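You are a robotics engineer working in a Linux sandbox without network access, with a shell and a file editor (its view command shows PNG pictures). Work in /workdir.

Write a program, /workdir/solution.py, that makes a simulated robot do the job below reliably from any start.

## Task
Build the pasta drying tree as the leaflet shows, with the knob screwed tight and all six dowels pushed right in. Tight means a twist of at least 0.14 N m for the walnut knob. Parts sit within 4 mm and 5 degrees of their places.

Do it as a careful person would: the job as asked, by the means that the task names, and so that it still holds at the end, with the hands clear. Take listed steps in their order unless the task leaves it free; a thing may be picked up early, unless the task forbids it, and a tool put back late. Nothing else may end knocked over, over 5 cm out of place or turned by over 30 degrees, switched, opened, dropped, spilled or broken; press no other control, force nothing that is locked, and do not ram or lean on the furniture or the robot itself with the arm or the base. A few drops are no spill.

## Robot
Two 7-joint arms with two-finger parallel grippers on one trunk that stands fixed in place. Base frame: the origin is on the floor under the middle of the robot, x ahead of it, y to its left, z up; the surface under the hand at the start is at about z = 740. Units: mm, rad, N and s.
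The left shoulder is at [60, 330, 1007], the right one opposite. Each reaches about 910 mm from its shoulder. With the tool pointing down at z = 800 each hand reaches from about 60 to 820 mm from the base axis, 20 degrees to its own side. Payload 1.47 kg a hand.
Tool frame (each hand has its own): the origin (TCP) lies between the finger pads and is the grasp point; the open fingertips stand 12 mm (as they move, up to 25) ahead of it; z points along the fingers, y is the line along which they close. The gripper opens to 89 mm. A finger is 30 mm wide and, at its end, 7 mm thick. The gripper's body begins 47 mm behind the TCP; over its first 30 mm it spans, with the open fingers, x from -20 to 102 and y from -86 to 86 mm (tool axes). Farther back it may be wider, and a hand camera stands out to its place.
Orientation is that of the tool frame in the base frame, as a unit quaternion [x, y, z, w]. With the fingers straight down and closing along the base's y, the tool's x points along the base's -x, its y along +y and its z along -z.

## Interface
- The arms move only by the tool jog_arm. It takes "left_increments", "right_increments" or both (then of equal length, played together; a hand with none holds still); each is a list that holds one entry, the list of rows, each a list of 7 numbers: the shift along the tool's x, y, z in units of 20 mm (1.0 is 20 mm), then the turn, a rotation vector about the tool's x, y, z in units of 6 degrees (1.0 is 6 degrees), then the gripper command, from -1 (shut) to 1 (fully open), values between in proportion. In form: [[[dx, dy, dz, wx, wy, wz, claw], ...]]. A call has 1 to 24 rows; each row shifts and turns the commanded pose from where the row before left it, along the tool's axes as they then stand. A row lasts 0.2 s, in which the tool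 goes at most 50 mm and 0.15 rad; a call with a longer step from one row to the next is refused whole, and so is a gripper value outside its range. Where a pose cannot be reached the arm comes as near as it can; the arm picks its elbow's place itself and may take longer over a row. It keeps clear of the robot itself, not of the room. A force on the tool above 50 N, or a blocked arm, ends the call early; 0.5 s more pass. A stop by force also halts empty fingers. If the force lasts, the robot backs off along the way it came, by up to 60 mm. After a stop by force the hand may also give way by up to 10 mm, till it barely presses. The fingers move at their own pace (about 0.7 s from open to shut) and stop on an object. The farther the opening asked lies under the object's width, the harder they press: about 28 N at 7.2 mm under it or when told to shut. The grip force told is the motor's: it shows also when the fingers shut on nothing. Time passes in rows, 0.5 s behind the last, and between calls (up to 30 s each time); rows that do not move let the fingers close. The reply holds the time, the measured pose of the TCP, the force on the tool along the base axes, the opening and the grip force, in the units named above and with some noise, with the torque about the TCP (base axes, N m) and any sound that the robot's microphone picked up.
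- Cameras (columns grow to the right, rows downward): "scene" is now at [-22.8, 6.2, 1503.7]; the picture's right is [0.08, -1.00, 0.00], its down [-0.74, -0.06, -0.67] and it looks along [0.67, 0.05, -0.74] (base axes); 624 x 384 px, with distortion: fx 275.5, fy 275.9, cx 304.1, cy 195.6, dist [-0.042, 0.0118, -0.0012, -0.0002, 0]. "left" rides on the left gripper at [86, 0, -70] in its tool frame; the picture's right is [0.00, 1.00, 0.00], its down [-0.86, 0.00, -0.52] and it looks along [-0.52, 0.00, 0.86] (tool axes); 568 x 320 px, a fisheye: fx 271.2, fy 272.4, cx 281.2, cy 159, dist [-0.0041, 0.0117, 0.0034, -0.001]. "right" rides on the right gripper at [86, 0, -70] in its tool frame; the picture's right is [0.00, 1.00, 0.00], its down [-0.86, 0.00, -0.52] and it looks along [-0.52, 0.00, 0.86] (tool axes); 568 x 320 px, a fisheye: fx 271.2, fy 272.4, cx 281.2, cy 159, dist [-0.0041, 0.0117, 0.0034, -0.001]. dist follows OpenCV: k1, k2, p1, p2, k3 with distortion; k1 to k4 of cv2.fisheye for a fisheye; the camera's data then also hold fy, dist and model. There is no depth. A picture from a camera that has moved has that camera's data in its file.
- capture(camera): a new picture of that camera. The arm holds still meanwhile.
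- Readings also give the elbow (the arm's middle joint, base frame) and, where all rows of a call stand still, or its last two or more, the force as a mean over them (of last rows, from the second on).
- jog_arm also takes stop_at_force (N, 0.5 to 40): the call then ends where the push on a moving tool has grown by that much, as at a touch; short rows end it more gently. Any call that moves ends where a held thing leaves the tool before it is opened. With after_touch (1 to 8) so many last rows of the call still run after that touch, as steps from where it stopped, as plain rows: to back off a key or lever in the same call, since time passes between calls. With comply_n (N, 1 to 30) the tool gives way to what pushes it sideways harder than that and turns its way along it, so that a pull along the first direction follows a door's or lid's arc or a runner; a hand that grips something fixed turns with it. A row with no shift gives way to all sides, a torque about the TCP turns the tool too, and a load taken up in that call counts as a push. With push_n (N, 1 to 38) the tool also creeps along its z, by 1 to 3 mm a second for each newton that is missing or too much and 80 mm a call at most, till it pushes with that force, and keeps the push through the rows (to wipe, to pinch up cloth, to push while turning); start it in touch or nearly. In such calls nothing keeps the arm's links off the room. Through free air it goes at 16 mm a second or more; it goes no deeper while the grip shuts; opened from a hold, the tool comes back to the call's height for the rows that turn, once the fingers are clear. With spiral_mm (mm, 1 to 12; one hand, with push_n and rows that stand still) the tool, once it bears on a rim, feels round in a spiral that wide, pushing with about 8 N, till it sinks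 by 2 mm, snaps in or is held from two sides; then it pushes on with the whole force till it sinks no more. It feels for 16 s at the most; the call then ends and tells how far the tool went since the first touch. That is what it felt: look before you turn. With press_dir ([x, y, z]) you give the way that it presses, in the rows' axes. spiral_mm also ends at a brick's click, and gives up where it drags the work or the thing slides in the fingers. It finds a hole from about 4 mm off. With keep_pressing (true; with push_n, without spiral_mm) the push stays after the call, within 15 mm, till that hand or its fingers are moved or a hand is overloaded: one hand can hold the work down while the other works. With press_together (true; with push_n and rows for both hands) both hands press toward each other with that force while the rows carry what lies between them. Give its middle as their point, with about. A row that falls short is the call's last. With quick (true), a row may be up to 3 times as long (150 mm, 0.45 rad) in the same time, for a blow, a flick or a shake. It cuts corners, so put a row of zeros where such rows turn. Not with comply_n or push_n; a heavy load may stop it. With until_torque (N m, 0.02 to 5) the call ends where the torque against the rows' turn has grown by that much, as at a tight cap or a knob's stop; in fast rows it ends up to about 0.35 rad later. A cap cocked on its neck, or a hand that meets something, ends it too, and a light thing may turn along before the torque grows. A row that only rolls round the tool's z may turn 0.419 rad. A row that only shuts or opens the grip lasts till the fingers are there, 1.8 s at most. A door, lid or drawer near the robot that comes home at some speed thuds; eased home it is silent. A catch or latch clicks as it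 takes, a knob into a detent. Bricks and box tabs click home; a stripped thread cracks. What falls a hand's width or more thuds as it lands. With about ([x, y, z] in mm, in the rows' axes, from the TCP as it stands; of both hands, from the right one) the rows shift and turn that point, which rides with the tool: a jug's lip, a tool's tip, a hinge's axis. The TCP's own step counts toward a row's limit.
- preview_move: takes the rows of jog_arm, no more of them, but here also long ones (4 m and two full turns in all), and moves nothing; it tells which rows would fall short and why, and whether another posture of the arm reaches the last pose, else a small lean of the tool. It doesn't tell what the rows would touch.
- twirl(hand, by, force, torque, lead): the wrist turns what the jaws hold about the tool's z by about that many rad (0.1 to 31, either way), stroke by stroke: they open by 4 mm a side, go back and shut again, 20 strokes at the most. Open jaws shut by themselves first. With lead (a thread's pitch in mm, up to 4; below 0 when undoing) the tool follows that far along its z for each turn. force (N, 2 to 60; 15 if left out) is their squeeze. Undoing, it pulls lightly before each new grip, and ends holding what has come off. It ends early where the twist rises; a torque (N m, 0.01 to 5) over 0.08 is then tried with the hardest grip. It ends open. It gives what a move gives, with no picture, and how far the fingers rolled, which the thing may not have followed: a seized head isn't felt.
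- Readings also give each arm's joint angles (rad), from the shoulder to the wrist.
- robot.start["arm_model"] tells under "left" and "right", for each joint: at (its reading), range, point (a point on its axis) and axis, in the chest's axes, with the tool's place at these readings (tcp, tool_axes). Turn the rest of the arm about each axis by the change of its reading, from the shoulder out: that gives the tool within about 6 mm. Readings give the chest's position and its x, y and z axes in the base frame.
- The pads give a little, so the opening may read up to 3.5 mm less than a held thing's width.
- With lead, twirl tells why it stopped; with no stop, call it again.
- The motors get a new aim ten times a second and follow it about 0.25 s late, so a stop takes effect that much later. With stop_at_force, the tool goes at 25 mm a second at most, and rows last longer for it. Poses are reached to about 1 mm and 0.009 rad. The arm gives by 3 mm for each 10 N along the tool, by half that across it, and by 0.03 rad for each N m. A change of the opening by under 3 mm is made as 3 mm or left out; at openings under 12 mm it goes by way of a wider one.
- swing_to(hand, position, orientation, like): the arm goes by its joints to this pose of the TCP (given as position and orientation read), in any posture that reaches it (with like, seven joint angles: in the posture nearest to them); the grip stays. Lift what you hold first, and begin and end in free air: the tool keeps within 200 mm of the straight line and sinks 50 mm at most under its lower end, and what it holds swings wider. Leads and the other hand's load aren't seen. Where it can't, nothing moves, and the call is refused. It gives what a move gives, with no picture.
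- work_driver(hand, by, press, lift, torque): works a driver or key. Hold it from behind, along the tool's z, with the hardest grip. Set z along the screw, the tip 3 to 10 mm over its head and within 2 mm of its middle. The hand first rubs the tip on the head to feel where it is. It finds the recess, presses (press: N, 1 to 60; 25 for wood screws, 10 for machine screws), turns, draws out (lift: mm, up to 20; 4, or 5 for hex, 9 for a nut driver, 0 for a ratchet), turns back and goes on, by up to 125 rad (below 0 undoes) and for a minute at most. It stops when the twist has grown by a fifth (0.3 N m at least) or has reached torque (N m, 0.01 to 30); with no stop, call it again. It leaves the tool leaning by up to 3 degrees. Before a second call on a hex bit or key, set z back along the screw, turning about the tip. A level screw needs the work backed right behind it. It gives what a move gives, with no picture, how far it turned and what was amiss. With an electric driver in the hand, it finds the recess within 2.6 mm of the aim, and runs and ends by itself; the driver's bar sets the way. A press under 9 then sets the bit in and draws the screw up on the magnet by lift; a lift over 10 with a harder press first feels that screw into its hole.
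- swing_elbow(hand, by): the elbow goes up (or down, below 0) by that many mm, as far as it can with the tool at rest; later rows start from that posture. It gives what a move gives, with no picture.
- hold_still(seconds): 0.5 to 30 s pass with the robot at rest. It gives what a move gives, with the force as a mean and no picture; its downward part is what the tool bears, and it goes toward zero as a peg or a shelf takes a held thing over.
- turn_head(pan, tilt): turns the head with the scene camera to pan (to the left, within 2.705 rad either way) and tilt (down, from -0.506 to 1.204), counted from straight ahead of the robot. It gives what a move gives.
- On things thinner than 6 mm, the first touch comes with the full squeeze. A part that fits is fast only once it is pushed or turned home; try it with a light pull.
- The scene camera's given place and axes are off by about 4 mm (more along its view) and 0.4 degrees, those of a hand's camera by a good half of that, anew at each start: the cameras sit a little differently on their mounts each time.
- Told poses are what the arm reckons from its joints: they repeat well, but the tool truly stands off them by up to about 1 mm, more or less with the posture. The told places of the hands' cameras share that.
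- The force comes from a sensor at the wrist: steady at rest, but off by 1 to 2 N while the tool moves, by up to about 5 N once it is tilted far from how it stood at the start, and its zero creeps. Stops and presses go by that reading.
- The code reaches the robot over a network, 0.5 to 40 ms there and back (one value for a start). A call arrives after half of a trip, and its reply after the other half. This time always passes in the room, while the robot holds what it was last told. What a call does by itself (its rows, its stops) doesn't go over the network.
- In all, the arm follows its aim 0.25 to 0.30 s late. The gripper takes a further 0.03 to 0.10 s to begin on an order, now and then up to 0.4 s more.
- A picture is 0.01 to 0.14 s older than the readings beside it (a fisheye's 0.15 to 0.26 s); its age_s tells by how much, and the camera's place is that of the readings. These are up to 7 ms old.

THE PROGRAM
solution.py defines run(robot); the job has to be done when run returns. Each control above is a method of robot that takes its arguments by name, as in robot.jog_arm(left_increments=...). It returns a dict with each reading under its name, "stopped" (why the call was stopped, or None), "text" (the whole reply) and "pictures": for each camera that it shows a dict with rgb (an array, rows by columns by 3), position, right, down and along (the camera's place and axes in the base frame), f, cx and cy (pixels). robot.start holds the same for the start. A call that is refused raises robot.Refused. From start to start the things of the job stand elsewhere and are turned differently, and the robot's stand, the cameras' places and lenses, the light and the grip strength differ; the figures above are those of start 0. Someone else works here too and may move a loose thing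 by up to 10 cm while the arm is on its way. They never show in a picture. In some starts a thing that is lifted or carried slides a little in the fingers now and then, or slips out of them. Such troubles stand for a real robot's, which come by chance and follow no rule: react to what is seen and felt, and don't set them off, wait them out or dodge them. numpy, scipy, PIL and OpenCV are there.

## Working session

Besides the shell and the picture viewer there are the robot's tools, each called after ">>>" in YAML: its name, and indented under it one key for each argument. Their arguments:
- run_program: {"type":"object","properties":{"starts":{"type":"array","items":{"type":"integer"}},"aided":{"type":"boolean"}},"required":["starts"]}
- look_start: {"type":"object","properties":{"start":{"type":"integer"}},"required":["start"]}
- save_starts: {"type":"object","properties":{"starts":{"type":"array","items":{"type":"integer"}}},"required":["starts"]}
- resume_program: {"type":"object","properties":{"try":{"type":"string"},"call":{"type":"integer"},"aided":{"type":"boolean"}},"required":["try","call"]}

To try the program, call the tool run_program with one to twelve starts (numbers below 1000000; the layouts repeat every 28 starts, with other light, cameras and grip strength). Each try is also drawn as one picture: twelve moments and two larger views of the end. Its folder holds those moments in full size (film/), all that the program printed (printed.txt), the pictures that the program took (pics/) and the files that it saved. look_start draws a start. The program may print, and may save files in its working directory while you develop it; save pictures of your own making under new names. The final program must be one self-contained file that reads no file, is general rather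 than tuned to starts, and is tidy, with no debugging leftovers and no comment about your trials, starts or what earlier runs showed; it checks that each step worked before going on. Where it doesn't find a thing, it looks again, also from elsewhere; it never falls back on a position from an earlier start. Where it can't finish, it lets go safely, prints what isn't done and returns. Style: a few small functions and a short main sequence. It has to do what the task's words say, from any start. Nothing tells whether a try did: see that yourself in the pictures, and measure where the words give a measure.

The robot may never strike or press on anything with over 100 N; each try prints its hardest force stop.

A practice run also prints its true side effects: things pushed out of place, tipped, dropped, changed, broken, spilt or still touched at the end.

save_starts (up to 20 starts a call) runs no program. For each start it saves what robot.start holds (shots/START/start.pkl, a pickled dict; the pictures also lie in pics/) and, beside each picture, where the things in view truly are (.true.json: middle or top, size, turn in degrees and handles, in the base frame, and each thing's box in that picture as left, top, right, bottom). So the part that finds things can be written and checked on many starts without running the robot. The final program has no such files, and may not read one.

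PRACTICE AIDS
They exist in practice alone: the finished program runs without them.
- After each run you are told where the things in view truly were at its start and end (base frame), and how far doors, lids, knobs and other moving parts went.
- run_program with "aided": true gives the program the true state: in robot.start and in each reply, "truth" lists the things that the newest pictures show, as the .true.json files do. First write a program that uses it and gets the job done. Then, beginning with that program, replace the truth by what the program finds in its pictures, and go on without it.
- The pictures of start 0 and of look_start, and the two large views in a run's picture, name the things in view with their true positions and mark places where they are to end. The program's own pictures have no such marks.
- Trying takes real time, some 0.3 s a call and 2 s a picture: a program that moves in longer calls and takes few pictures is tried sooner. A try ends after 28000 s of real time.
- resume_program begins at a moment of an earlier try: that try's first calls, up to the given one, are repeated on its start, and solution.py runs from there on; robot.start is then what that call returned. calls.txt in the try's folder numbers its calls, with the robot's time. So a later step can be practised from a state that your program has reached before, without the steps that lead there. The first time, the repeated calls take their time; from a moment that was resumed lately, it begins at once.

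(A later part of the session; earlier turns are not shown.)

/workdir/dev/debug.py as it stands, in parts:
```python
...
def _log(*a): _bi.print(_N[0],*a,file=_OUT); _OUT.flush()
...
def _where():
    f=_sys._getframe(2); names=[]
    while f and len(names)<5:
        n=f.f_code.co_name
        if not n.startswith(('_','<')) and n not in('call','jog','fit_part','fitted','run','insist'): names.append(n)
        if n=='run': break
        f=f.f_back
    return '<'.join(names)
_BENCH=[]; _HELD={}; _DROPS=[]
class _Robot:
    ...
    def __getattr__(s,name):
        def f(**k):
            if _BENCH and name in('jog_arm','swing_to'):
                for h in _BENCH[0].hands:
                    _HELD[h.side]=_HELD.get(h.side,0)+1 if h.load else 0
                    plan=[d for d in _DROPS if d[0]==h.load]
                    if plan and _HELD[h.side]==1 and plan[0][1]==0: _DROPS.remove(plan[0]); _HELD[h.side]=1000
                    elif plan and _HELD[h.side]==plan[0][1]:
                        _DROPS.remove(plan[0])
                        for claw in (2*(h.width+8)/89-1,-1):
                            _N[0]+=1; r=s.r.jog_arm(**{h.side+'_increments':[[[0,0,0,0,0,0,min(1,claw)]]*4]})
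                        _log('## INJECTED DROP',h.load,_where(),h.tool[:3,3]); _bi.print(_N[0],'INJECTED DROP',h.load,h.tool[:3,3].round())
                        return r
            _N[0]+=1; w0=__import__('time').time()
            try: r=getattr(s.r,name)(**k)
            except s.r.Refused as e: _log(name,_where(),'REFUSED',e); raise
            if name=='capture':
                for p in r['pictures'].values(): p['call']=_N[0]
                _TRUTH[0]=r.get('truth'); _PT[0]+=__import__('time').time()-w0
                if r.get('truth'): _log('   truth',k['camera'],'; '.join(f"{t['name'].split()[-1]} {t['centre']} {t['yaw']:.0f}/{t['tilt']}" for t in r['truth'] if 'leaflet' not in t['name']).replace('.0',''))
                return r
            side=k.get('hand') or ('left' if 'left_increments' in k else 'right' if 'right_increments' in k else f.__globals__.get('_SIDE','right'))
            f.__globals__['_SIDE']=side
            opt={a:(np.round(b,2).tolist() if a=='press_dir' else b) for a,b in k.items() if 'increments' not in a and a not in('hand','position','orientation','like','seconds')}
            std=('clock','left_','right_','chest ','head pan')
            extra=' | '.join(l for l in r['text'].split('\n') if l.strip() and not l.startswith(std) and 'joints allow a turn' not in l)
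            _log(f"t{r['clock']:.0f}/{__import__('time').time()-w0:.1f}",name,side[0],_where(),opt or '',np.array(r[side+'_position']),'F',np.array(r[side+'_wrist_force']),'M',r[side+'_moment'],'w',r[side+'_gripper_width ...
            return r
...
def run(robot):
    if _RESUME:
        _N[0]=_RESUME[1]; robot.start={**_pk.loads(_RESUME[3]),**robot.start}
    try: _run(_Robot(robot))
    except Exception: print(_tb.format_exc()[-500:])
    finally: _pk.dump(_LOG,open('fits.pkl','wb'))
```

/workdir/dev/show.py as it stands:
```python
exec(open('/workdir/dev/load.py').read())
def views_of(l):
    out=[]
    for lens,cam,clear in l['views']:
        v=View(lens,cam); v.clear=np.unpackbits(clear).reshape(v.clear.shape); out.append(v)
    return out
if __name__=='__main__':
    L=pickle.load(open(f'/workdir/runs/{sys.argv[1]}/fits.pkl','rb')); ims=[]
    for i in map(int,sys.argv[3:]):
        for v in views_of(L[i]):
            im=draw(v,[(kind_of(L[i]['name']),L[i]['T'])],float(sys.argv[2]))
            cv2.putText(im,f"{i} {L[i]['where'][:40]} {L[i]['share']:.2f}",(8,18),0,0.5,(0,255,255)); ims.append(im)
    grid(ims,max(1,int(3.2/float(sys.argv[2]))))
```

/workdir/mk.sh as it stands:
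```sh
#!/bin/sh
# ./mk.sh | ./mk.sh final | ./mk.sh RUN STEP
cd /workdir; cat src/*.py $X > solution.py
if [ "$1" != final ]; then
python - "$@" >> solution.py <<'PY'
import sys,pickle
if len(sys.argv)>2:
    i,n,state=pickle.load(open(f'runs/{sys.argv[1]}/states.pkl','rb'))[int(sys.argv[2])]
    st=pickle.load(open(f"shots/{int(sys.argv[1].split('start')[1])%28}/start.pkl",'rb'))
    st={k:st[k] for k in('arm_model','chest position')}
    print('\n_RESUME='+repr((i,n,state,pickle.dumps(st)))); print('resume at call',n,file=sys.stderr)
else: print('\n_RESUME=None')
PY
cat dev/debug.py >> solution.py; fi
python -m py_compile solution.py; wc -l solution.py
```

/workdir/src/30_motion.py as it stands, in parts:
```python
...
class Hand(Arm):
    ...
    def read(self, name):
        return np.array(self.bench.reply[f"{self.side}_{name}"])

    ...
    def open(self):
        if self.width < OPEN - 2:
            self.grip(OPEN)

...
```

>>> run_program:
  starts: [141,147,157,160,161,150,162,163,167,140,153,154]
  aided: true

```text
start 141: the program ran to its end; ended at 1162 s after 718 calls; force stops 0; side effects: none; picture: runs/027_start141/film.png
truly, at the start (base frame, mm): marble foot middle [739.0, -99.0, 772.0], turned -106.0 degrees; beech post middle [605.0, -378.0, 753.0], turned 99.0 degrees; six-sided hub middle [538.0, -117.0, 758.0], turned 71.0 degrees; birch dowel middle [569.0, 215.0, 757.0], turned 18.0 degrees; birch dowel middle [607.0, 227.0, 757.0], turned 18.0 degrees; birch dowel middle [645.0, 239.0, 757.0], turned 18.0 degrees; birch dowel middle [684.0, 252.0, 757.0], turned -162.0 degrees; birch dowel middle [721.0, 264.0, 757.0], turned 18.0 degrees; birch dowel middle [759.0, 276.0, 757.0], turned 18.0 degrees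; walnut knob middle [687.0, -361.0, 758.0], turned -29.0 degrees; dowel rest middle [665.0, 245.0, 748.0], turned -72.0 degrees
truly, at the end (base frame, mm): marble foot middle [525.0, -177.0, 772.0], turned -63.0 degrees; beech post middle [525.0, -177.0, 922.0], turned 55.0 degrees; six-sided hub middle [525.0, -177.0, 1052.0], turned 53.0 degrees; birch dowel middle [412.0, -163.0, 1062.0], turned 112.0 degrees; birch dowel middle [456.0, -267.0, 1062.0], turned 172.0 degrees; birch dowel middle [570.0, -281.0, 1062.0], turned -123.0 degrees; birch dowel middle [637.0, -189.0, 1062.0], turned 55.0 degrees; birch dowel middle [592.0, -86.0, 1063.0], turned -5.0 degrees; birch dowel middle [479.0, -74.0, 1065.0], turned 58.0 degrees; walnut knob middle [525.0, -177.0, 1088.0], turned 55.0 degrees
56 Setback: the hub has slipped out of the fingers
718 The drying tree is built.

start 147: the program ran to its end; ended at 1223 s after 732 calls; force stops 0; side effects: none; picture: runs/027_start147/film.png
truly, at the start (base frame, mm): marble foot middle [688.0, 64.0, 772.0], turned 154.0 degrees; beech post middle [420.0, -115.0, 753.0], turned 89.0 degrees; six-sided hub middle [469.0, 153.0, 758.0], turned -175.0 degrees; birch dowel middle [568.0, 425.0, 757.0], turned -30.0 degrees; birch dowel middle [603.0, 405.0, 757.0], turned -30.0 degrees; birch dowel middle [638.0, 385.0, 757.0], turned -30.0 degrees; birch dowel middle [673.0, 365.0, 757.0], turned 150.0 degrees; birch dowel middle [707.0, 346.0, 757.0], turned -30.0 degrees; birch dowel middle [742.0, 326.0, 757.0], turned -30.0 degrees; walnut knob middle [622.0, -250.0, 758.0], turned 87.0 degrees; dowel rest middle [656.0, 375.0, 748.0], turned -120.0 degrees
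truly, at the end (base frame, mm): marble foot middle [503.0, -175.0, 772.0], turned -123.0 degrees; beech post middle [503.0, -175.0, 922.0], turned 116.0 degrees; six-sided hub middle [503.0, -175.0, 1052.0], turned -67.0 degrees; birch dowel middle [391.0, -161.0, 1062.0], turned -126.0 degrees; birch dowel middle [436.0, -266.0, 1062.0], turned -65.0 degrees; birch dowel middle [548.0, -279.0, 1062.0], turned -7.0 degrees; birch dowel middle [616.0, -188.0, 1062.0], turned -68.0 degrees; birch dowel middle [570.0, -84.0, 1062.0], turned 113.0 degrees; birch dowel middle [458.0, -71.0, 1064.0], turned 167.0 degrees; walnut knob middle [503.0, -175.0, 1088.0], turned 116.0 degrees
105 Setback: the knob does not find the stud
732 The drying tree is built.

start 157: the program ran to its end; ended at 1181 s after 725 calls; force stops 0; side effects: none; picture: runs/027_start157/film.png
truly, at the start (base frame, mm): marble foot middle [827.0, -46.0, 772.0], turned 100.0 degrees; beech post middle [590.0, -317.0, 753.0], turned 85.0 degrees; six-sided hub middle [650.0, -22.0, 758.0], turned 177.0 degrees; birch dowel middle [592.0, 323.0, 757.0], turned -29.0 degrees; birch dowel middle [627.0, 304.0, 757.0], turned -29.0 degrees; birch dowel middle [662.0, 284.0, 757.0], turned -29.0 degrees; birch dowel middle [698.0, 265.0, 757.0], turned 151.0 degrees; birch dowel middle [732.0, 246.0, 757.0], turned -29.0 degrees; birch dowel middle [767.0, 227.0, 757.0], turned -29.0 degrees; walnut knob middle [700.0, -442.0, 758.0], turned 90.0 degrees; dowel rest middle [680.0, 275.0, 748.0], turned -119.0 degrees
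truly, at the end (base frame, mm): marble foot middle [582.0, -180.0, 772.0], turned 125.0 degrees; beech post middle [582.0, -180.0, 922.0], turned 63.0 degrees; six-sided hub middle [582.0, -180.0, 1052.0], turned 180.0 degrees; birch dowel middle [469.0, -178.0, 1062.0], turned -119.0 degrees; birch dowel middle [526.0, -278.0, 1062.0], turned -59.0 degrees; birch dowel middle [639.0, -278.0, 1062.0], turned 2.0 degrees; birch dowel middle [695.0, -179.0, 1063.0], turned -59.0 degrees; birch dowel middle [638.0, -81.0, 1063.0], turned 118.0 degrees; birch dowel middle [523.0, -83.0, 1065.0], turned 174.0 degrees; walnut knob middle [582.0, -180.0, 1088.0], turned -176.0 degrees
725 The drying tree is built.

start 160: the program ran to its end; ended at 1243 s after 746 calls; force stops 0; side effects: none; picture: runs/027_start160/film.png
truly, at the start (base frame, mm): marble foot middle [674.0, -326.0, 772.0], turned 149.0 degrees; beech post middle [487.0, -472.0, 753.0], turned 81.0 degrees; six-sided hub middle [565.0, -44.0, 758.0], turned -176.0 degrees; birch dowel middle [543.0, 133.0, 757.0], turned 1.0 degrees; birch dowel middle [583.0, 134.0, 757.0], turned 1.0 degrees; birch dowel middle [623.0, 134.0, 757.0], turned 1.0 degrees; birch dowel middle [664.0, 135.0, 757.0], turned -179.0 degrees; birch dowel middle [703.0, 136.0, 757.0], turned 1.0 degrees; birch dowel middle [743.0, 137.0, 757.0], turned 1.0 degrees; walnut knob middle [573.0, -503.0, 758.0], turned 112.0 degrees; toy ear middle [705.0, 925.0, 776.0], turned -90.0 degrees
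truly, at the end (base frame, mm): marble foot middle [503.0, -193.0, 772.0], turned 177.0 degrees; beech post middle [503.0, -193.0, 922.0], turned -64.0 degrees; six-sided hub middle [503.0, -193.0, 1052.0], turned 175.0 degrees; birch dowel middle [391.0, -181.0, 1062.0], turned 116.0 degrees; birch dowel middle [438.0, -285.0, 1063.0], turned 177.0 degrees; birch dowel middle [549.0, -296.0, 1062.0], turned -125.0 degrees; birch dowel middle [616.0, -204.0, 1062.0], turned 55.0 degrees; birch dowel middle [569.0, -100.0, 1062.0], turned -6.0 degrees; birch dowel middle [455.0, -91.0, 1064.0], turned 59.0 degrees; walnut knob middle [503.0, -193.0, 1088.0], turned 175.0 degrees
746 The drying tree is built.

start 161: the program ran to its end; ended at 241 s after 162 calls; force stops 0; side effects: none; picture: runs/027_start161/film.png
truly, at the start (base frame, mm): marble foot middle [721.0, 89.0, 772.0], turned 94.0 degrees; beech post middle [544.0, -147.0, 753.0], turned 94.0 degrees; six-sided hub middle [529.0, 88.0, 758.0], turned 53.0 degrees; birch dowel middle [534.0, 339.0, 757.0], turned -11.0 degrees; birch dowel middle [574.0, 331.0, 757.0], turned -11.0 degrees; birch dowel middle [613.0, 324.0, 757.0], turned -11.0 degrees; birch dowel middle [654.0, 316.0, 757.0], turned 169.0 degrees; birch dowel middle [692.0, 308.0, 757.0], turned -11.0 degrees; birch dowel middle [731.0, 301.0, 757.0], turned -11.0 degrees; walnut knob middle [773.0, -73.0, 758.0], turned 150.0 degrees; dowel rest middle [633.0, 320.0, 748.0], turned -101.0 degrees
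truly, at the end (base frame, mm): marble foot middle [721.0, 89.0, 772.0], turned 94.0 degrees; beech post middle [721.0, 88.0, 922.0], turned 34.0 degrees; six-sided hub middle [559.0, -408.0, 758.0], turned -15.0 degrees; birch dowel middle [534.0, 339.0, 757.0], turned -11.0 degrees; birch dowel middle [574.0, 331.0, 757.0], turned -11.0 degrees; birch dowel middle [613.0, 324.0, 757.0], turned -11.0 degrees; birch dowel middle [654.0, 316.0, 757.0], turned 169.0 degrees; birch dowel middle [692.0, 308.0, 757.0], turned -11.0 degrees; birch dowel middle [731.0, 301.0, 757.0], turned -11.0 degrees; walnut knob middle [773.0, -73.0, 758.0], turned 150.0 degrees
62 Setback: the post is not where it was
79 Setback: the post is not where it was
98 Setback: the post is not where it was
114 Setback: the post is not where it was
130 Setback: the post is not where it was
145 Setback: the post is not where it was
162 Not done: hub, knob, dowels

start 150: the program ran to its end; ended at 1159 s after 708 calls; force stops 0; side effects: none; picture: runs/027_start150/film.png
truly, at the start (base frame, mm): marble foot middle [435.0, 24.0, 772.0], turned 3.0 degrees; beech post middle [469.0, -276.0, 753.0], turned 101.0 degrees; six-sided hub middle [684.0, -312.0, 758.0], turned -122.0 degrees; birch dowel middle [455.0, 311.0, 757.0], turned -31.0 degrees; birch dowel middle [489.0, 290.0, 757.0], turned -31.0 degrees; birch dowel middle [523.0, 269.0, 757.0], turned -31.0 degrees; birch dowel middle [559.0, 247.0, 757.0], turned 149.0 degrees; birch dowel middle [592.0, 227.0, 757.0], turned -31.0 degrees; birch dowel middle [626.0, 206.0, 757.0], turned -31.0 degrees; walnut knob middle [643.0, -43.0, 758.0], turned -173.0 degrees; dowel rest middle [541.0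, 258.0, 748.0], turned -121.0 degrees
truly, at the end (base frame, mm): marble foot middle [512.0, -173.0, 772.0], turned 117.0 degrees; beech post middle [512.0, -173.0, 922.0], turned -124.0 degrees; six-sided hub middle [512.0, -173.0, 1052.0], turned -6.0 degrees; birch dowel middle [399.0, -163.0, 1062.0], turned -124.0 degrees; birch dowel middle [446.0, -265.0, 1062.0], turned -67.0 degrees; birch dowel middle [558.0, -277.0, 1062.0], turned -127.0 degrees; birch dowel middle [625.0, -185.0, 1062.0], turned 56.0 degrees; birch dowel middle [579.0, -82.0, 1062.0], turned -8.0 degrees; birch dowel middle [464.0, -71.0, 1065.0], turned 166.0 degrees; walnut knob middle [512.0, -173.0, 1088.0], turned -124.0 degrees
708 The drying tree is built.

start 162: the program ran to its end; ended at 1227 s after 752 calls; force stops 0; side effects: none; picture: runs/027_start162/film.png
truly, at the start (base frame, mm): marble foot middle [631.0, -133.0, 772.0], turned 2.0 degrees; beech post middle [514.0, -429.0, 753.0], turned 85.0 degrees; six-sided hub middle [824.0, -470.0, 758.0], turned 147.0 degrees; birch dowel middle [542.0, 140.0, 757.0], turned 5.0 degrees; birch dowel middle [582.0, 144.0, 757.0], turned 5.0 degrees; birch dowel middle [621.0, 148.0, 757.0], turned 5.0 degrees; birch dowel middle [663.0, 152.0, 757.0], turned -175.0 degrees; birch dowel middle [701.0, 155.0, 757.0], turned 5.0 degrees; birch dowel middle [741.0, 159.0, 757.0], turned 5.0 degrees; walnut knob middle [795.0, -150.0, 758.0], turned 71.0 degrees; dowel rest middle [642.0, 150.0, 748.0], turned -85.0 degrees
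truly, at the end (base frame, mm): marble foot middle [543.0, -189.0, 772.0], turned 59.0 degrees; beech post middle [543.0, -189.0, 922.0], turned -3.0 degrees; six-sided hub middle [543.0, -189.0, 1052.0], turned -125.0 degrees; birch dowel middle [430.0, -178.0, 1062.0], turned 114.0 degrees; birch dowel middle [478.0, -282.0, 1062.0], turned 174.0 degrees; birch dowel middle [590.0, -291.0, 1062.0], turned -126.0 degrees; birch dowel middle [655.0, -199.0, 1062.0], turned 55.0 degrees; birch dowel middle [608.0, -96.0, 1062.0], turned -8.0 degrees; birch dowel middle [494.0, -87.0, 1063.0], turned 56.0 degrees; walnut knob middle [543.0, -189.0, 1088.0], turned 179.0 degrees
752 The drying tree is built.

start 163: the program ran to its end; ended at 1386 s after 851 calls; force stops 1, the hardest at 65 N; side effects: none; picture: runs/027_start163/film.png
truly, at the start (base frame, mm): marble foot middle [638.0, -68.0, 772.0], turned 80.0 degrees; beech post middle [615.0, -399.0, 753.0], turned 96.0 degrees; six-sided hub middle [799.0, -289.0, 758.0], turned 104.0 degrees; birch dowel middle [561.0, 250.0, 757.0], turned -8.0 degrees; birch dowel middle [601.0, 244.0, 757.0], turned -8.0 degrees; birch dowel middle [641.0, 239.0, 757.0], turned -8.0 degrees; birch dowel middle [681.0, 233.0, 757.0], turned 172.0 degrees; birch dowel middle [720.0, 227.0, 757.0], turned -8.0 degrees; birch dowel middle [759.0, 222.0, 757.0], turned -8.0 degrees; walnut knob middle [808.0, -100.0, 758.0], turned 39.0 degrees; dowel rest middle [661.0, 236.0, 748.0], turned -98.0 degrees
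truly, at the end (base frame, mm): marble foot middle [604.0, -181.0, 772.0], turned 124.0 degrees; beech post middle [604.0, -181.0, 922.0], turned 3.0 degrees; six-sided hub middle [604.0, -181.0, 1052.0], turned -180.0 degrees; birch dowel middle [491.0, -182.0, 1062.0], turned 119.0 degrees; birch dowel middle [548.0, -280.0, 1062.0], turned 180.0 degrees; birch dowel middle [662.0, -279.0, 1062.0], turned -121.0 degrees; birch dowel middle [717.0, -179.0, 1062.0], turned 62.0 degrees; birch dowel middle [659.0, -82.0, 1062.0], turned 53.0 degrees; birch dowel middle [545.0, -84.0, 1062.0], turned -177.0 degrees; walnut knob middle [604.0, -181.0, 1088.0], turned 65.0 degrees
130 Setback: the left arm was stopped: stopped (left hand): the force on the tool passed its limit at 65 N (the readings are from after the stop); the commanded pose is now the measured one
794 Setback: the dowel does not go home
851 The drying tree is built.

start 167: the program ran to its end; ended at 1418 s after 848 calls; force stops 0; side effects: none; picture: runs/027_start167/film.png
truly, at the start (base frame, mm): marble foot middle [658.0, 36.0, 772.0], turned -50.0 degrees; beech post middle [599.0, -266.0, 753.0], turned 86.0 degrees; six-sided hub middle [812.0, -196.0, 758.0], turned 115.0 degrees; birch dowel middle [594.0, 306.0, 757.0], turned 17.0 degrees; birch dowel middle [632.0, 318.0, 757.0], turned 17.0 degrees; birch dowel middle [670.0, 330.0, 757.0], turned 17.0 degrees; birch dowel middle [710.0, 342.0, 757.0], turned -163.0 degrees; birch dowel middle [747.0, 354.0, 757.0], turned 17.0 degrees; birch dowel middle [785.0, 366.0, 757.0], turned 17.0 degrees; walnut knob middle [694.0, -339.0, 758.0], turned 163.0 degrees
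truly, at the end (base frame, mm): marble foot middle [575.0, -182.0, 772.0], turned -3.0 degrees; beech post middle [575.0, -182.0, 922.0], turned 115.0 degrees; six-sided hub middle [575.0, -182.0, 1052.0], turned 176.0 degrees; birch dowel middle [462.0, -174.0, 1062.0], turned 114.0 degrees; birch dowel middle [512.0, -276.0, 1062.0], turned 174.0 degrees; birch dowel middle [221.0, 87.0, 51.0], turned -168.0 degrees; birch dowel middle [688.0, -189.0, 1062.0], turned 57.0 degrees; birch dowel middle [638.0, -88.0, 1063.0], turned -4.0 degrees; birch dowel middle [625.0, -284.0, 1063.0], turned -122.0 degrees; walnut knob middle [575.0, -182.0, 1088.0], turned 177.0 degrees
61 Setback: the hub has slipped out of the fingers
391 Setback: the dowel has slipped out of the fingers
702 Setback: the dowel is not where it was
728 Setback: the dowel is not where it was
755 Setback: the dowel is not where it was
782 Setback: the dowel is not where it was
809 Setback: the dowel is not where it was
836 Setback: the dowel is not where it was
848 Not done: dowel 6

start 140: the program ran to its end; ended at 1325 s after 824 calls; force stops 0; side effects: none; picture: runs/027_start140/film.png
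truly, at the start (base frame, mm): marble foot middle [598.0, 57.0, 772.0], turned -100.0 degrees; beech post middle [647.0, -217.0, 753.0], turned 102.0 degrees; six-sided hub middle [780.0, -83.0, 758.0], turned 51.0 degrees; birch dowel middle [562.0, 335.0, 757.0], turned -5.0 degrees; birch dowel middle [602.0, 332.0, 757.0], turned -5.0 degrees; birch dowel middle [642.0, 328.0, 757.0], turned -5.0 degrees; birch dowel middle [683.0, 325.0, 757.0], turned 175.0 degrees; birch dowel middle [721.0, 322.0, 757.0], turned -5.0 degrees; birch dowel middle [761.0, 318.0, 757.0], turned -5.0 degrees; walnut knob middle [735.0, -249.0, 758.0], turned -46.0 degrees; dowel rest middle [662.0, 327.0, 748.0], turned -95.0 degrees
truly, at the end (base frame, mm): marble foot middle [592.0, -177.0, 772.0], turned -58.0 degrees; beech post middle [592.0, -177.0, 922.0], turned 61.0 degrees; six-sided hub middle [592.0, -177.0, 1052.0], turned 120.0 degrees; birch dowel middle [478.0, -179.0, 1062.0], turned 120.0 degrees; birch dowel middle [537.0, -276.0, 1062.0], turned 180.0 degrees; birch dowel middle [649.0, -274.0, 1061.0], turned -122.0 degrees; birch dowel middle [532.0, -80.0, 1062.0], turned 36.0 degrees; birch dowel middle [705.0, -174.0, 1062.0], turned 59.0 degrees; birch dowel middle [648.0, -75.0, 1066.0], turned 80.0 degrees; walnut knob middle [591.0, -177.0, 1088.0], turned -58.0 degrees
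102 Setback: the tree has not come along
468 Setback: the dowel has slipped out of the fingers
715 Setback: the dowel is not where it was
824 The drying tree is built.

start 153: the program ran to its end; ended at 293 s after 192 calls; force stops 0; side effects: none; picture: runs/027_start153/film.png
truly, at the start (base frame, mm): marble foot middle [696.0, -80.0, 772.0], turned 127.0 degrees; beech post middle [529.0, -310.0, 753.0], turned 89.0 degrees; six-sided hub middle [675.0, -335.0, 758.0], turned -120.0 degrees; birch dowel middle [603.0, 267.0, 757.0], turned -34.0 degrees; birch dowel middle [636.0, 245.0, 757.0], turned -34.0 degrees; birch dowel middle [669.0, 222.0, 757.0], turned -34.0 degrees; birch dowel middle [703.0, 199.0, 757.0], turned 146.0 degrees; birch dowel middle [735.0, 177.0, 757.0], turned -34.0 degrees; birch dowel middle [768.0, 154.0, 757.0], turned -34.0 degrees; walnut knob middle [656.0, -451.0, 758.0], turned 4.0 degrees
truly, at the end (base frame, mm): marble foot middle [696.0, -80.0, 772.0], turned 127.0 degrees; beech post middle [696.0, -80.0, 922.0], turned 7.0 degrees; six-sided hub middle [696.0, -80.0, 1052.0], turned -54.0 degrees; birch dowel middle [603.0, 267.0, 757.0], turned -34.0 degrees; birch dowel middle [636.0, 245.0, 757.0], turned -34.0 degrees; birch dowel middle [669.0, 222.0, 757.0], turned -34.0 degrees; birch dowel middle [703.0, 199.0, 757.0], turned 146.0 degrees; birch dowel middle [735.0, 177.0, 757.0], turned -34.0 degrees; birch dowel middle [768.0, 154.0, 757.0], turned -34.0 degrees; walnut knob middle [619.0, -470.0, 758.0], turned 4.0 degrees
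91 Setback: the tree is not where it was
108 Setback: the tree is not where it was
125 Setback: the tree is not where it was
142 Setback: the tree is not where it was
159 Setback: the tree is not where it was
176 Setback: the tree is not where it was
192 Not done: knob, dowels

start 154: the program ran to its end; ended at 1907 s after 1179 calls; force stops 0; side effects: none; picture: runs/027_start154/film.png
truly, at the start (base frame, mm): marble foot middle [596.0, 9.0, 772.0], turned -104.0 degrees; beech post middle [556.0, -374.0, 753.0], turned 67.0 degrees; six-sided hub middle [737.0, -206.0, 758.0], turned -56.0 degrees; birch dowel middle [581.0, 251.0, 757.0], turned 2.0 degrees; birch dowel middle [621.0, 253.0, 757.0], turned 2.0 degrees; birch dowel middle [661.0, 255.0, 757.0], turned 2.0 degrees; birch dowel middle [702.0, 256.0, 757.0], turned -178.0 degrees; birch dowel middle [741.0, 258.0, 757.0], turned 2.0 degrees; birch dowel middle [781.0, 260.0, 757.0], turned 2.0 degrees; walnut knob middle [770.0, -377.0, 758.0], turned -100.0 degrees; dowel rest middle [681.0, 256.0, 748.0], turned -88.0 degrees
truly, at the end (base frame, mm): marble foot middle [534.0, -184.0, 772.0], turned -59.0 degrees; beech post middle [534.0, -184.0, 922.0], turned 119.0 degrees; six-sided hub middle [534.0, -184.0, 1052.0], turned -64.0 degrees; birch dowel middle [597.0, -90.0, 1062.0], turned 142.0 degrees; birch dowel middle [421.0, -178.0, 1062.0], turned 115.0 degrees; birch dowel middle [472.0, -279.0, 1062.0], turned 175.0 degrees; birch dowel middle [647.0, -191.0, 1062.0], turned 60.0 degrees; birch dowel middle [584.0, -286.0, 1062.0], turned -125.0 degrees; birch dowel middle [656.0, 98.0, 755.0], turned 174.0 degrees; walnut knob middle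 [534.0, -184.0, 1088.0], turned 1.0 degrees
107 Setback: the knob has slipped out of the fingers
177 Setback: the dowel has slipped out of the fingers
412 Setback: the dowel has slipped out of the fingers
681 Setback: the dowel does not stay in place
749 Setback: the dowel does not stay in place
870 Setback: the dowel is not where it was
937 Setback: the dowel does not stay in place
966 Setback: the dowel is not where it was
1032 Setback: the dowel does not stay in place
1099 Setback: the dowel does not stay in place
1167 Setback: the dowel does not stay in place
1179 Not done: dowel 6
```

```bash
cd /workdir; grep -n "FIT" runs/027_start161/log.txt | awk '$1 ~ /:(5[0-9]|6[0-2])$/' | cut -c1-190 | head -24; echo; C=200 dev/lt 027_start153 80 92 | head -30; echo;  awk '$1>=112 && $1<=136' runs/027_start163/log.txt | grep -v "truth" | cut -c1-220
```

```text
78:51    FIT 17 hub find<pick_up<take<push_on share 0.95 mid [529.5  89.1 757.8] moved [-0.5  1.6 -0.2] [ 0.  -0.  -6.8]
83:55    FIT 18 hub find<pick_up<take<push_on share 0.93 mid [528.7  88.4 757.4] moved [-0.7 -0.7 -0.4] [-0.  0.  0.]
91:62    FIT 19 hub check_load<hold_over<push_on share 0.90 mid [ 648.7    7.5 1057.8] moved [ 0.1 -0.1  0.5] [-0.1 -0.9 -0.1]
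92:62    FIT 20 hub check_load<hold_over<push_on share 0.90 mid [ 648.8    7.7 1057.8] moved [ 0.  -0.1  0.4] [-0.1 -0.5  0.1]
93:62    FIT 21 post find<hold_over<push_on share 0.29 mid [720.7  89.5 922.2] moved [-0.7 -0.4  0. ] [0.  0.  0.1]
94:62    FIT 22 post find<hold_over<push_on share 0.18 mid [723.1  91.3 922.1] moved [ 1.7  1.4 -0. ] [-0.  -0.   7.5]
95:62    FIT 23 post find<hold_over<push_on share 0.22 mid [721.4  88.9 922.2] moved [-0. -1.  0.] [-0.  -0.  -6.8]
96:62    FIT 24 post find<hold_over<push_on share 0.29 mid [720.7  89.5 922.2] moved [-0.7 -0.4  0. ] [0.  0.  0.1]
97:62    FIT 25 post find<hold_over<push_on share 0.15 mid [723.3  91.6 922.1] moved [10.1  7.3 -0. ] [0.  0.  6.6]
98:62    FIT 26 post find<hold_over<push_on share 0.18 mid [722.   89.9 922.1] moved [-2.2  9.5 -0. ] [-0. -0. 11.]
99:62    FIT 27 post find<hold_over<push_on share 0.12 mid [723.6  92.  922.1] moved [-7.8  2.3 -0. ] [-0.  -0.   5.5]
100:62    FIT 28 post find<hold_over<push_on share 0.12 mid [723.7  92.1 922.1] moved [-1.1 -7.2 -0. ] [-0.  -0.   4.9]
101:62    FIT 29 post find<hold_over<push_on share 0.29 mid [720.8  89.6 922.1] moved [ 7.3 -6.5 -0. ] [  0.    0.  -19.7]
102:62    FIT 30 post find<hold_over<push_on share 0.02 mid [717.9  84.8 922.2] moved [4.7 0.6 0. ] [0.  0.  3.9]
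103:62    FIT 31 post find<hold_over<push_on share 0.11 mid [717.6  84.1 922.1] moved [-6.7  3.8 -0. ] [-0.  -0.   1.6]
104:62    FIT 32 post find<hold_over<push_on share 0.12 mid [718.1  85.1 922.2] moved [-13.3  -4.5   0. ] [0.  0.  4.1]
105:62    FIT 33 post find<hold_over<push_on share 0.24 mid [721.8  89.5 922.1] moved [-2.9 -9.8 -0. ] [-0.  -0.  -7.9]
106:62    FIT 34 post find<hold_over<push_on share 0.00 mid [713.5  96.  922.2] moved [0. 0. 0.] [-0. -0. -0.]
107:62    FIT 35 post find<hold_over<push_on share 0.29 mid [720.7  89.4 922.2] moved [7.5 5.2 0. ] [0. 0. 0.]
108:62    FIT 36 post find<hold_over<push_on share 0.12 mid [718.1  85.4 922.2] moved [-6.1  5.1  0. ] [  0.   0. -14.]
109:62    FIT 37 post find<hold_over<push_on share 0.29 mid [720.6  89.4 922.2] moved [-10.8  -0.2   0. ] [ 0.   0.  -0.1]
110:62    FIT 38 post find<hold_over<push_on share 0.29 mid [720.7  89.5 922.2] moved [-4.1 -9.9 -0. ] [0. 0. 0.]
111:62    FIT 39 post find<hold_over<push_on share 0.29 mid [720.7  89.5 922.2] moved [ 7.2 -6.5  0. ] [ 0.   0.  -0.1]
112:62    FIT 40 post find<hold_over<push_on share 0.43 mid [714.6  81.9 922.2] moved [13.   5.6 -0. ] [ 0.  0. 15.]

80 t134/1.0 jog_arm r go<pick_up<take<set_knob<screw_knob {'stop_at_force': 7} [ 656.4 -451.5  773.3] F [ 0.3  0.4 -0.5] M [-0.06, 0.04, 0.0] w 60.0  
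81    truth right foot [696, -80, 772] 127/0; post [696, -80, 922] 7/0; hub [696, -80, 1052] -54/0; knob [656, -451, 758] 4/0
81    FIT 76 knob find<pick_up<take<set_knob<screw_knob share 0.67 mid [ 655.9 -451.2  757.7] moved [ 0.3 -0.2 -0.2] [ 0.   0.  -0.9]
81    FIT 77 knob find<pick_up<take<set_knob<screw_knob share 0.64 mid [ 655.9 -451.2  757.8] moved [ 3.4 -3.7 -0.2] [0.  0.  1.7]
81    FIT 78 knob find<pick_up<take<set_knob<screw_knob share 0.31 mid [ 656.7 -451.1  757.9] moved [ 4.2 -3.6 -0.1] [-1.5 -0.2  5.1]
81    FIT 79 knob find<pick_up<take<set_knob<screw_knob share 0.61 mid [ 649.2 -450.5  757.4] moved [-3.3 -3.   0.8] [-0.4 -0.5 -6.7]
81    FIT 80 knob find<pick_up<take<set_knob<screw_knob share 0.59 mid [ 649.7 -452.5  756.2] moved [-2.8 -5.  -0.4] [  9.1  -9.6 -16.7]
81    FIT 81 knob find<pick_up<take<set_knob<screw_knob share 0.33 mid [ 647.9 -451.3  756.3] moved [-4.6 -3.8 -0.3] [-9.5 -1.3 14.2]
81    FIT 82 knob find<pick_up<take<set_knob<screw_knob share 0.21 mid [ 650.  -451.7  756.6] moved [-2.5 -4.2 -0. ] [ -1.6   0.2 -18.5]
81    FIT 83 knob find<pick_up<take<set_knob<screw_knob share 0.40 mid [ 655.3 -451.3  757. ] moved [ 2.8 -3.8  0.4] [0.2 5.5 1.1]
81    FIT 84 knob find<pick_up<take<set_knob<screw_knob share 0.27 mid [ 652.3 -449.6  757.5] moved [-0.2 -2.1  0.9] [  1.7  -2.1 -10.3]
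81    FIT 85 knob find<pick_up<take<set_knob<screw_knob share 0.29 mid [ 652.  -451.   757.1] moved [-0.5 -3.5  0.5] [0.2 0.2 2.9]
81    FIT 86 knob find<pick_up<take<set_knob<screw_knob share 0.43 mid [ 651.  -449.9  756.8] moved [-1.5 -2.4  0.2] [-2.2 -1.8  0.7]
82 t136/2.4 jog_arm r grip<pick_up<take<set_knob<screw_knob  [ 656.4 -451.4  773.4] F [ 0.3  0.3 -0.5] M [-0.04, 0.05, 0.0] w 33.6  
83 t139/2.5 jog_arm r go<pick_up<take<set_knob<screw_knob  [ 656.7 -451.7  843.3] F [ 0.2  0.1 -0.8] M [-0.02, 0.03, -0.01] w 33.6  
84    truth right foot [696, -80, 772] 127/0; post [696, -80, 922] 7/0; hub [696, -80, 1052] -54/0; knob [656, -452, 828] 4/0
84    FIT 87 knob check_load<pick_up<take<set_knob<screw_knob share 0.80 mid [ 655.8 -451.7  827. ] moved [ 0.   0.2 -0.6] [ 0.  -1.1 -0. ]
84    FIT 88 knob check_load<pick_up<take<set_knob<screw_knob share 0.99 mid [ 655.1 -451.7  826. ] moved [ 1.1  0.2 -1.6] [ 0.1  0.1 -0. ]
91    truth left foot [696, -80, 772] 127/0; post [696, -80, 922] 7/0; hub [696, -80, 1052] -54/0; knob [619, -470, 789] 4/0
91    FIT 89 disc find<slide_tree<set_knob<screw_knob share 0.06 mid [692.9 -80.6 771.8] moved [-3.2  0.3  0. ] [ 0.  0. -0.]
91    FIT 90 disc find<slide_tree<set_knob<screw_knob share 0.06 mid [692.9 -80.6 772. ] moved [ 0.4 -5.6  0. ] [ 0.  0. -0.]
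91 ## Setback: the tree is not where it was
92 t148/2.2 jog_arm l grip<let_go<free_hands  [617.  -47.7 861.5] F [ 0.2 -0.3  0.1] M [0.02, 0.03, 0.03] w 88.8  

112 t187/1.5 swing_to r swing<travel<pick_up<take<set_knob  [ 619.2 -418.9  852.5] F [ 0.2 -0.3 -0.1] M [0.04, 0.01, 0.01] w 88.7  
113 t188/1.3 swing_to r swing<travel<pick_up<take<set_knob  [ 626.  -410.9  875.5] F [ 0.5 -0.8 -0.7] M [0.1, 0.07, -0.01] w 88.7  
114 t190/1.1 hold_still r travel<pick_up<take<set_knob<screw_knob  [ 625.9 -410.6  875.2] F [ 0.2 -0.4 -0.2] M [0.06, 0.02, 0.0] w 88.7  
115    FIT 120 knob find<pick_up<take<set_knob<screw_knob share 0.99 mid [ 625.2 -410.6  758.1] moved [-0.1  0.   0. ] [-0.   0.   0.6]
116 t191/1.3 jog_arm r grip<pick_up<take<set_knob<screw_knob  [ 625.9 -410.6  875.2] F [ 0.1 -0.6 -0.3] M [0.09, 0.02, 0.0] w 59.8  
117 t193/1.4 jog_arm r go<pick_up<take<set_knob<screw_knob  [ 624.3 -410.1  815.8] F [ 0.2 -0.6 -0.3] M [0.08, 0.02, 0.01] w 59.8  
118 t195/2.9 jog_arm r go<pick_up<take<set_knob<screw_knob {'stop_at_force': 7} [ 625.3 -410.8  773. ] F [ 0.2 -0.5  0.1] M [0.1, 0.02, 0.01] w 59.8  
119    FIT 121 knob find<pick_up<take<set_knob<screw_knob share 0.93 mid [ 624.8 -410.5  758.2] moved [-0.4  0.1  0.1] [ 0.  -0.   2.9]
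120 t197/2.8 jog_arm r grip<pick_up<take<set_knob<screw_knob  [ 625.2 -410.8  773. ] F [ 0.2 -0.4 -0.4] M [0.06, 0.02, 0.01] w 33.3  
121 t199/3.0 jog_arm r go<pick_up<take<set_knob<screw_knob  [ 626.2 -410.8  843.1] F [ 0.2 -0.7 -0.6] M [0.1, 0.02, 0.0] w 33.3  
122    FIT 122 knob check_load<pick_up<take<set_knob<screw_knob share 0.57 mid [ 625.2 -410.8  828.1] moved [ 0.6  0.3 -0.2] [ 0.1  0.5 -0. ]
122    FIT 123 knob check_load<pick_up<take<set_knob<screw_knob share 1.00 mid [ 625.2 -410.8  827.8] moved [ 0.6  0.3 -0.5] [ 0.1  0.4 -0. ]
123 t201/2.6 swing_to r swing<travel<hover<set_knob<screw_knob  [ 619.7 -470.6  803. ] F [-0.1 -0.6 -0.7] M [0.08, -0.03, 0.0] w 33.3  
124 t202/1.5 hold_still r travel<hover<set_knob<screw_knob  [ 619.9 -470.5  803.2] F [ 0.2 -0.5 -0.2] M [0.08, 0.02, 0.01] w 33.3  
125 t204/3.3 swing_to l swing<travel<slide_tree<set_knob<screw_knob  [ 569.   460.1 1098.7] F [ 0.3  0.3 -0.4] M [-0.01, -0.01, -0.02] w 88.7  
126 t206/3.2 swing_to l swing<travel<slide_tree<set_knob<screw_knob  [ 646.7  196.2 1099.1] F [ 1.  -0.1 -0.4] M [-0.01, -0.01, -0.02] w 88.7  
127 t209/4.5 swing_to l swing<travel<slide_tree<set_knob<screw_knob  [ 538.7  -44.2 1077.3] F [ 1.4 -0.4 -0.4] M [-0.02, -0.06, -0.04] w 88.7  
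128 t210/2.6 swing_to l swing<travel<slide_tree<set_knob<screw_knob  [ 418.3  -14.5 1424. ] F [ 1.6  0.  -0.9] M [-0.06, -0.23, -0.1] w 88.7  
129 t212/3.1 swing_to l swing<travel<slide_tree<set_knob<screw_knob  [ 592.9   36.1 1262.7] F [ 1.5 -0.1 -0.6] M [-0.02, -0.13, -0.02] w 88.7  
130 t213/2.2 swing_to l swing<travel<slide_tree<set_knob<screw_knob  [ 610.8  -29.  1063.7] F [1.  1.5 3. ] M [-0.18, -0.1, 0.01] w 88.7 STOP stopped (left hand): the force on the tool passed its limit at 65 N (the readi
130 ## Setback: the left arm was stopped: stopped (left hand): the force on the tool passed its limit at 65 N (the readings are from after the stop); the commanded pose is now the measured one
131 t215/2.5 jog_arm l grip<let_go<free_hands  [ 610.8  -29.  1064.1] F [1.1 1.8 3.9] M [-0.23, -0.11, -0.02] w 88.7  stops so far: 1, the hardest at 65 N
132 t216/3.1 jog_arm l go<let_go<free_hands  [ 551.6  -22.5 1109.6] F [ 1.2 -0.3 -0.8] M [-0.01, -0.11, 0.02] w 88.7  stops so far: 1, the hardest at 65 N
133 t218/2.0 swing_to l swing<travel<park<survey  [ 658.6  173.9 1167.7] F [ 1.2 -0.3 -0.4] M [0.0, -0.04, 0.01] w 88.7  stops so far: 1, the hardest at 65 N
134 t220/2.4 swing_to l swing<travel<park<survey  [ 589.   436.7 1147. ] F [ 0.9 -0.3 -0.4] M [0.03, 0.03, 0.05] w 88.7  stops so far: 1, the hardest at 65 N
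135 t222/3.8 swing_to l swing<travel<park<survey  [ 330.4  620.1 1080.7] F [ 0.4  0.2 -0.3] M [0.0, 0.03, 0.02] w 88.7  stops so far: 1, the hardest at 65 N
136 t223/2.1 hold_still l travel<park<survey  [ 330.3  620.1 1080.7] F [ 0.4  0.3 -0.5] M [-0.01, 0.02, 0.01] w 88.7  stops so far: 1, the hardest at 65 N
```

```bash
cd /workdir; python - <<'E'
s=open('dev/debug.py').read()
s=s.replace("""            except s.r.Refused as e: _log(name,_where(),'REFUSED',e); raise
""","""            except s.r.Refused as e:
                _log(name,_where(),'REFUSED',e,{a:np.round(b,3).tolist() for a,b in k.items() if a in('like','position')},[np.round(h.read('joint angles'),3).tolist() for h in _BENCH[0].hands]); raise
            if name=='swing_to': _SW.append((_N[0],k,[h.read('joint angles') for h in _BENCH[0].hands],r[k['hand']+'_joint angles'],r['clock']-_BENCH[0].reply['clock'],r['stopped']))
""")
s=s.replace("_BENCH=[];","_SW=[]; _BENCH=[];")
s=s.replace("finally: _pk.dump(_LOG,open('fits.pkl','wb'))","finally: _pk.dump(_LOG,open('fits.pkl','wb')); _pk.dump(_SW,open('swings.pkl','wb'))")
open('dev/debug.py','w').write(s)
E
cat > dev/e9.py <<'E'

def hold_over(hand, name):
    raise SystemError("end of experiment")
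E
X=dev/e9.py ./mk.sh 027_start163 3; python dev/show.py 027_start161 1.6 21 40; cp dev/a.png dev/b.png; python dev/show.py 027_start153 1.6 89 76; python -c "
import cv2,numpy as np
cv2.imwrite('dev/a.png',np.vstack([cv2.imread('dev/b.png'),cv2.imread('dev/a.png')]))"
```

```text
1378 solution.pyresume at call 76
```

View /workdir/dev/a.png

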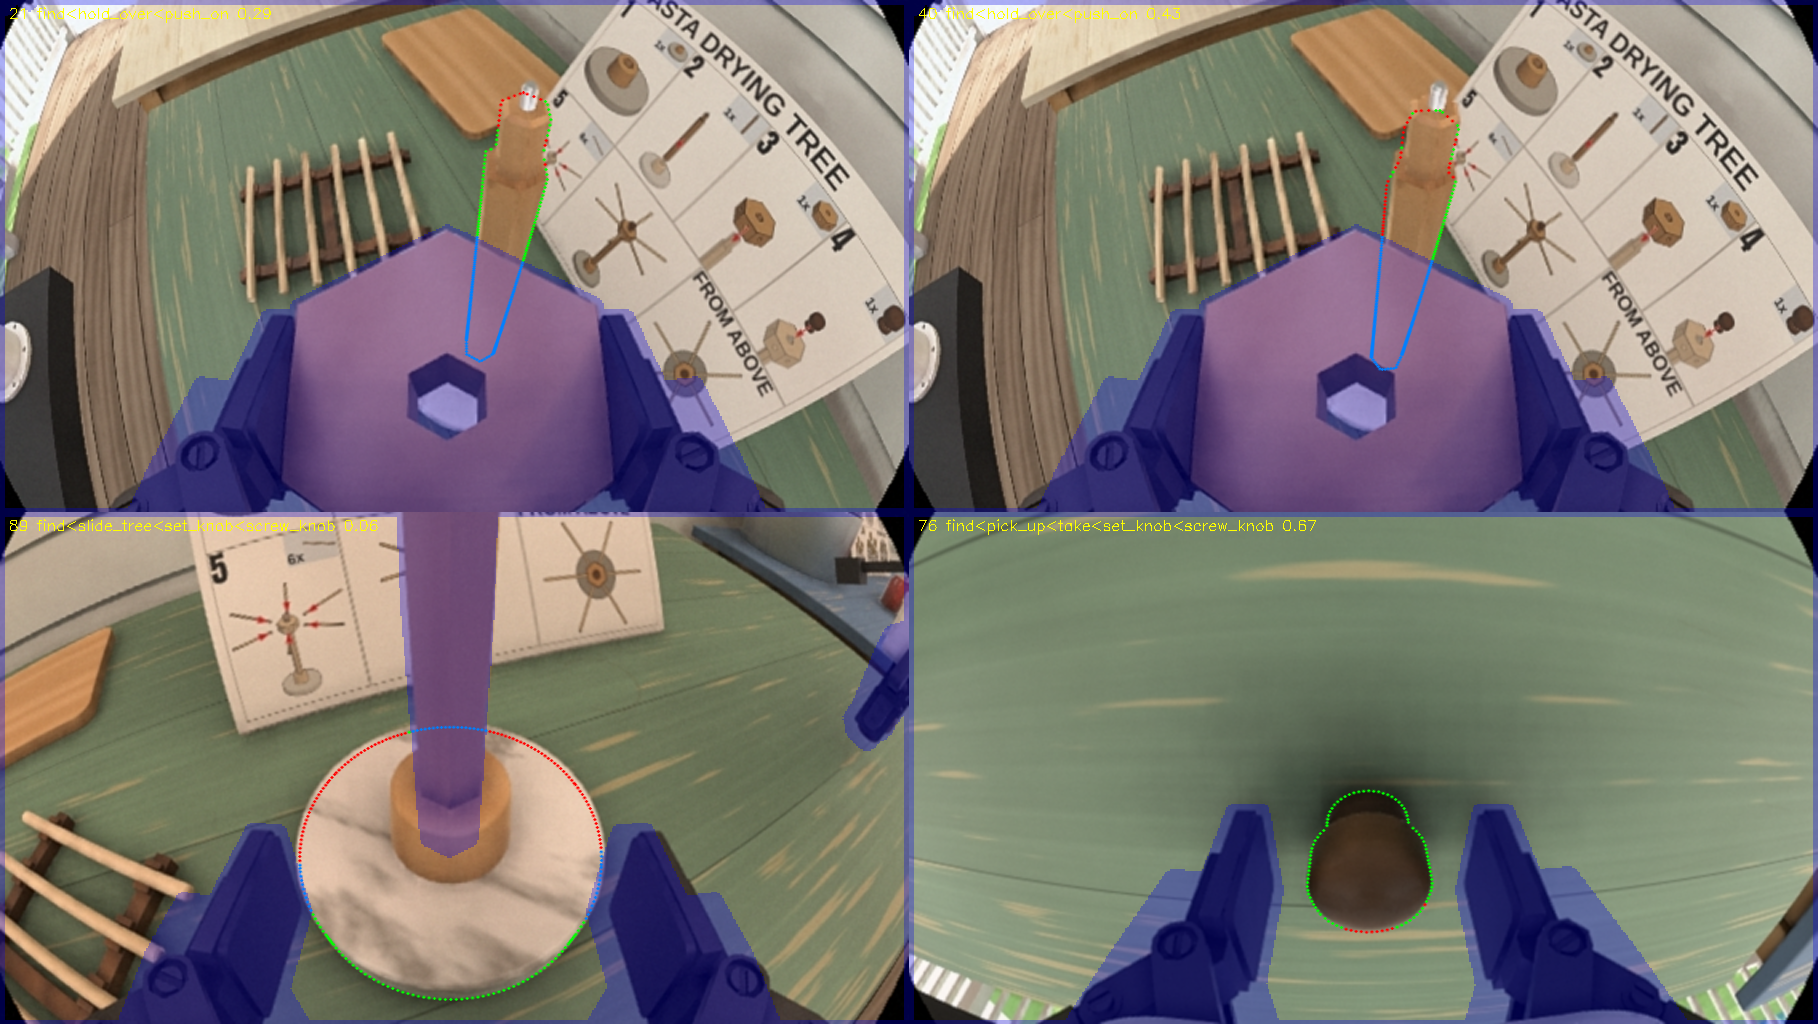

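>>> resume_program:
  try: "027_start163"
  call: 76
  aided: true

```text
start 163: the program ran to its end; ended at 271 s after 88 calls; force stops 1, the hardest at 63 N; side effects: tree knob is still touched; picture: runs/028_start163/film.png
truly, at the start (base frame, mm): marble foot middle [638.0, -68.0, 772.0], turned 80.0 degrees; beech post middle [615.0, -399.0, 753.0], turned 96.0 degrees; six-sided hub middle [799.0, -289.0, 758.0], turned 104.0 degrees; birch dowel middle [561.0, 250.0, 757.0], turned -8.0 degrees; birch dowel middle [601.0, 244.0, 757.0], turned -8.0 degrees; birch dowel middle [641.0, 239.0, 757.0], turned -8.0 degrees; birch dowel middle [681.0, 233.0, 757.0], turned 172.0 degrees; birch dowel middle [720.0, 227.0, 757.0], turned -8.0 degrees; birch dowel middle [759.0, 222.0, 757.0], turned -8.0 degrees; walnut knob middle [808.0, -100.0, 758.0], turned 39.0 degrees; dowel rest middle [661.0, 236.0, 748.0], turned -98.0 degrees
truly, at the end (base frame, mm): marble foot middle [598.0, -181.0, 772.0], turned 67.0 degrees; beech post middle [598.0, -181.0, 922.0], turned -53.0 degrees; six-sided hub middle [598.0, -181.0, 1052.0], turned 128.0 degrees; birch dowel middle [561.0, 250.0, 757.0], turned -8.0 degrees; birch dowel middle [601.0, 244.0, 757.0], turned -8.0 degrees; birch dowel middle [641.0, 239.0, 757.0], turned -8.0 degrees; birch dowel middle [681.0, 233.0, 757.0], turned 172.0 degrees; birch dowel middle [720.0, 227.0, 757.0], turned -8.0 degrees; birch dowel middle [759.0, 222.0, 757.0], turned -8.0 degrees; walnut knob middle [619.0, -470.0, 788.0], turned 101.0 degrees
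134 Setback: the left arm was stopped: stopped (left hand): the force on the tool passed its limit at 63 N (the readings are from after the stop); the commanded pose is now the measured one
164 ", line 1371, in insist
    return _insist(bench,step,*a,**k)
  File "solution.py", line 1272, in insist
    step(bench, *arguments)
    ~~~~^^^^^^^^^^^^^^^^^^^
  File "solution.py", line 1101, in screw_knob
    hand, seat = bench.right, set_knob(bench)
                              ~~~~~~~~^^^^^^^
  File "solution.py", line 1075, in set_knob
    seat = hold_over(hand, "knob")
  File "solution.py", line 1292, in hold_over
    raise SystemError("end of experiment")
SystemError: end of experiment
```

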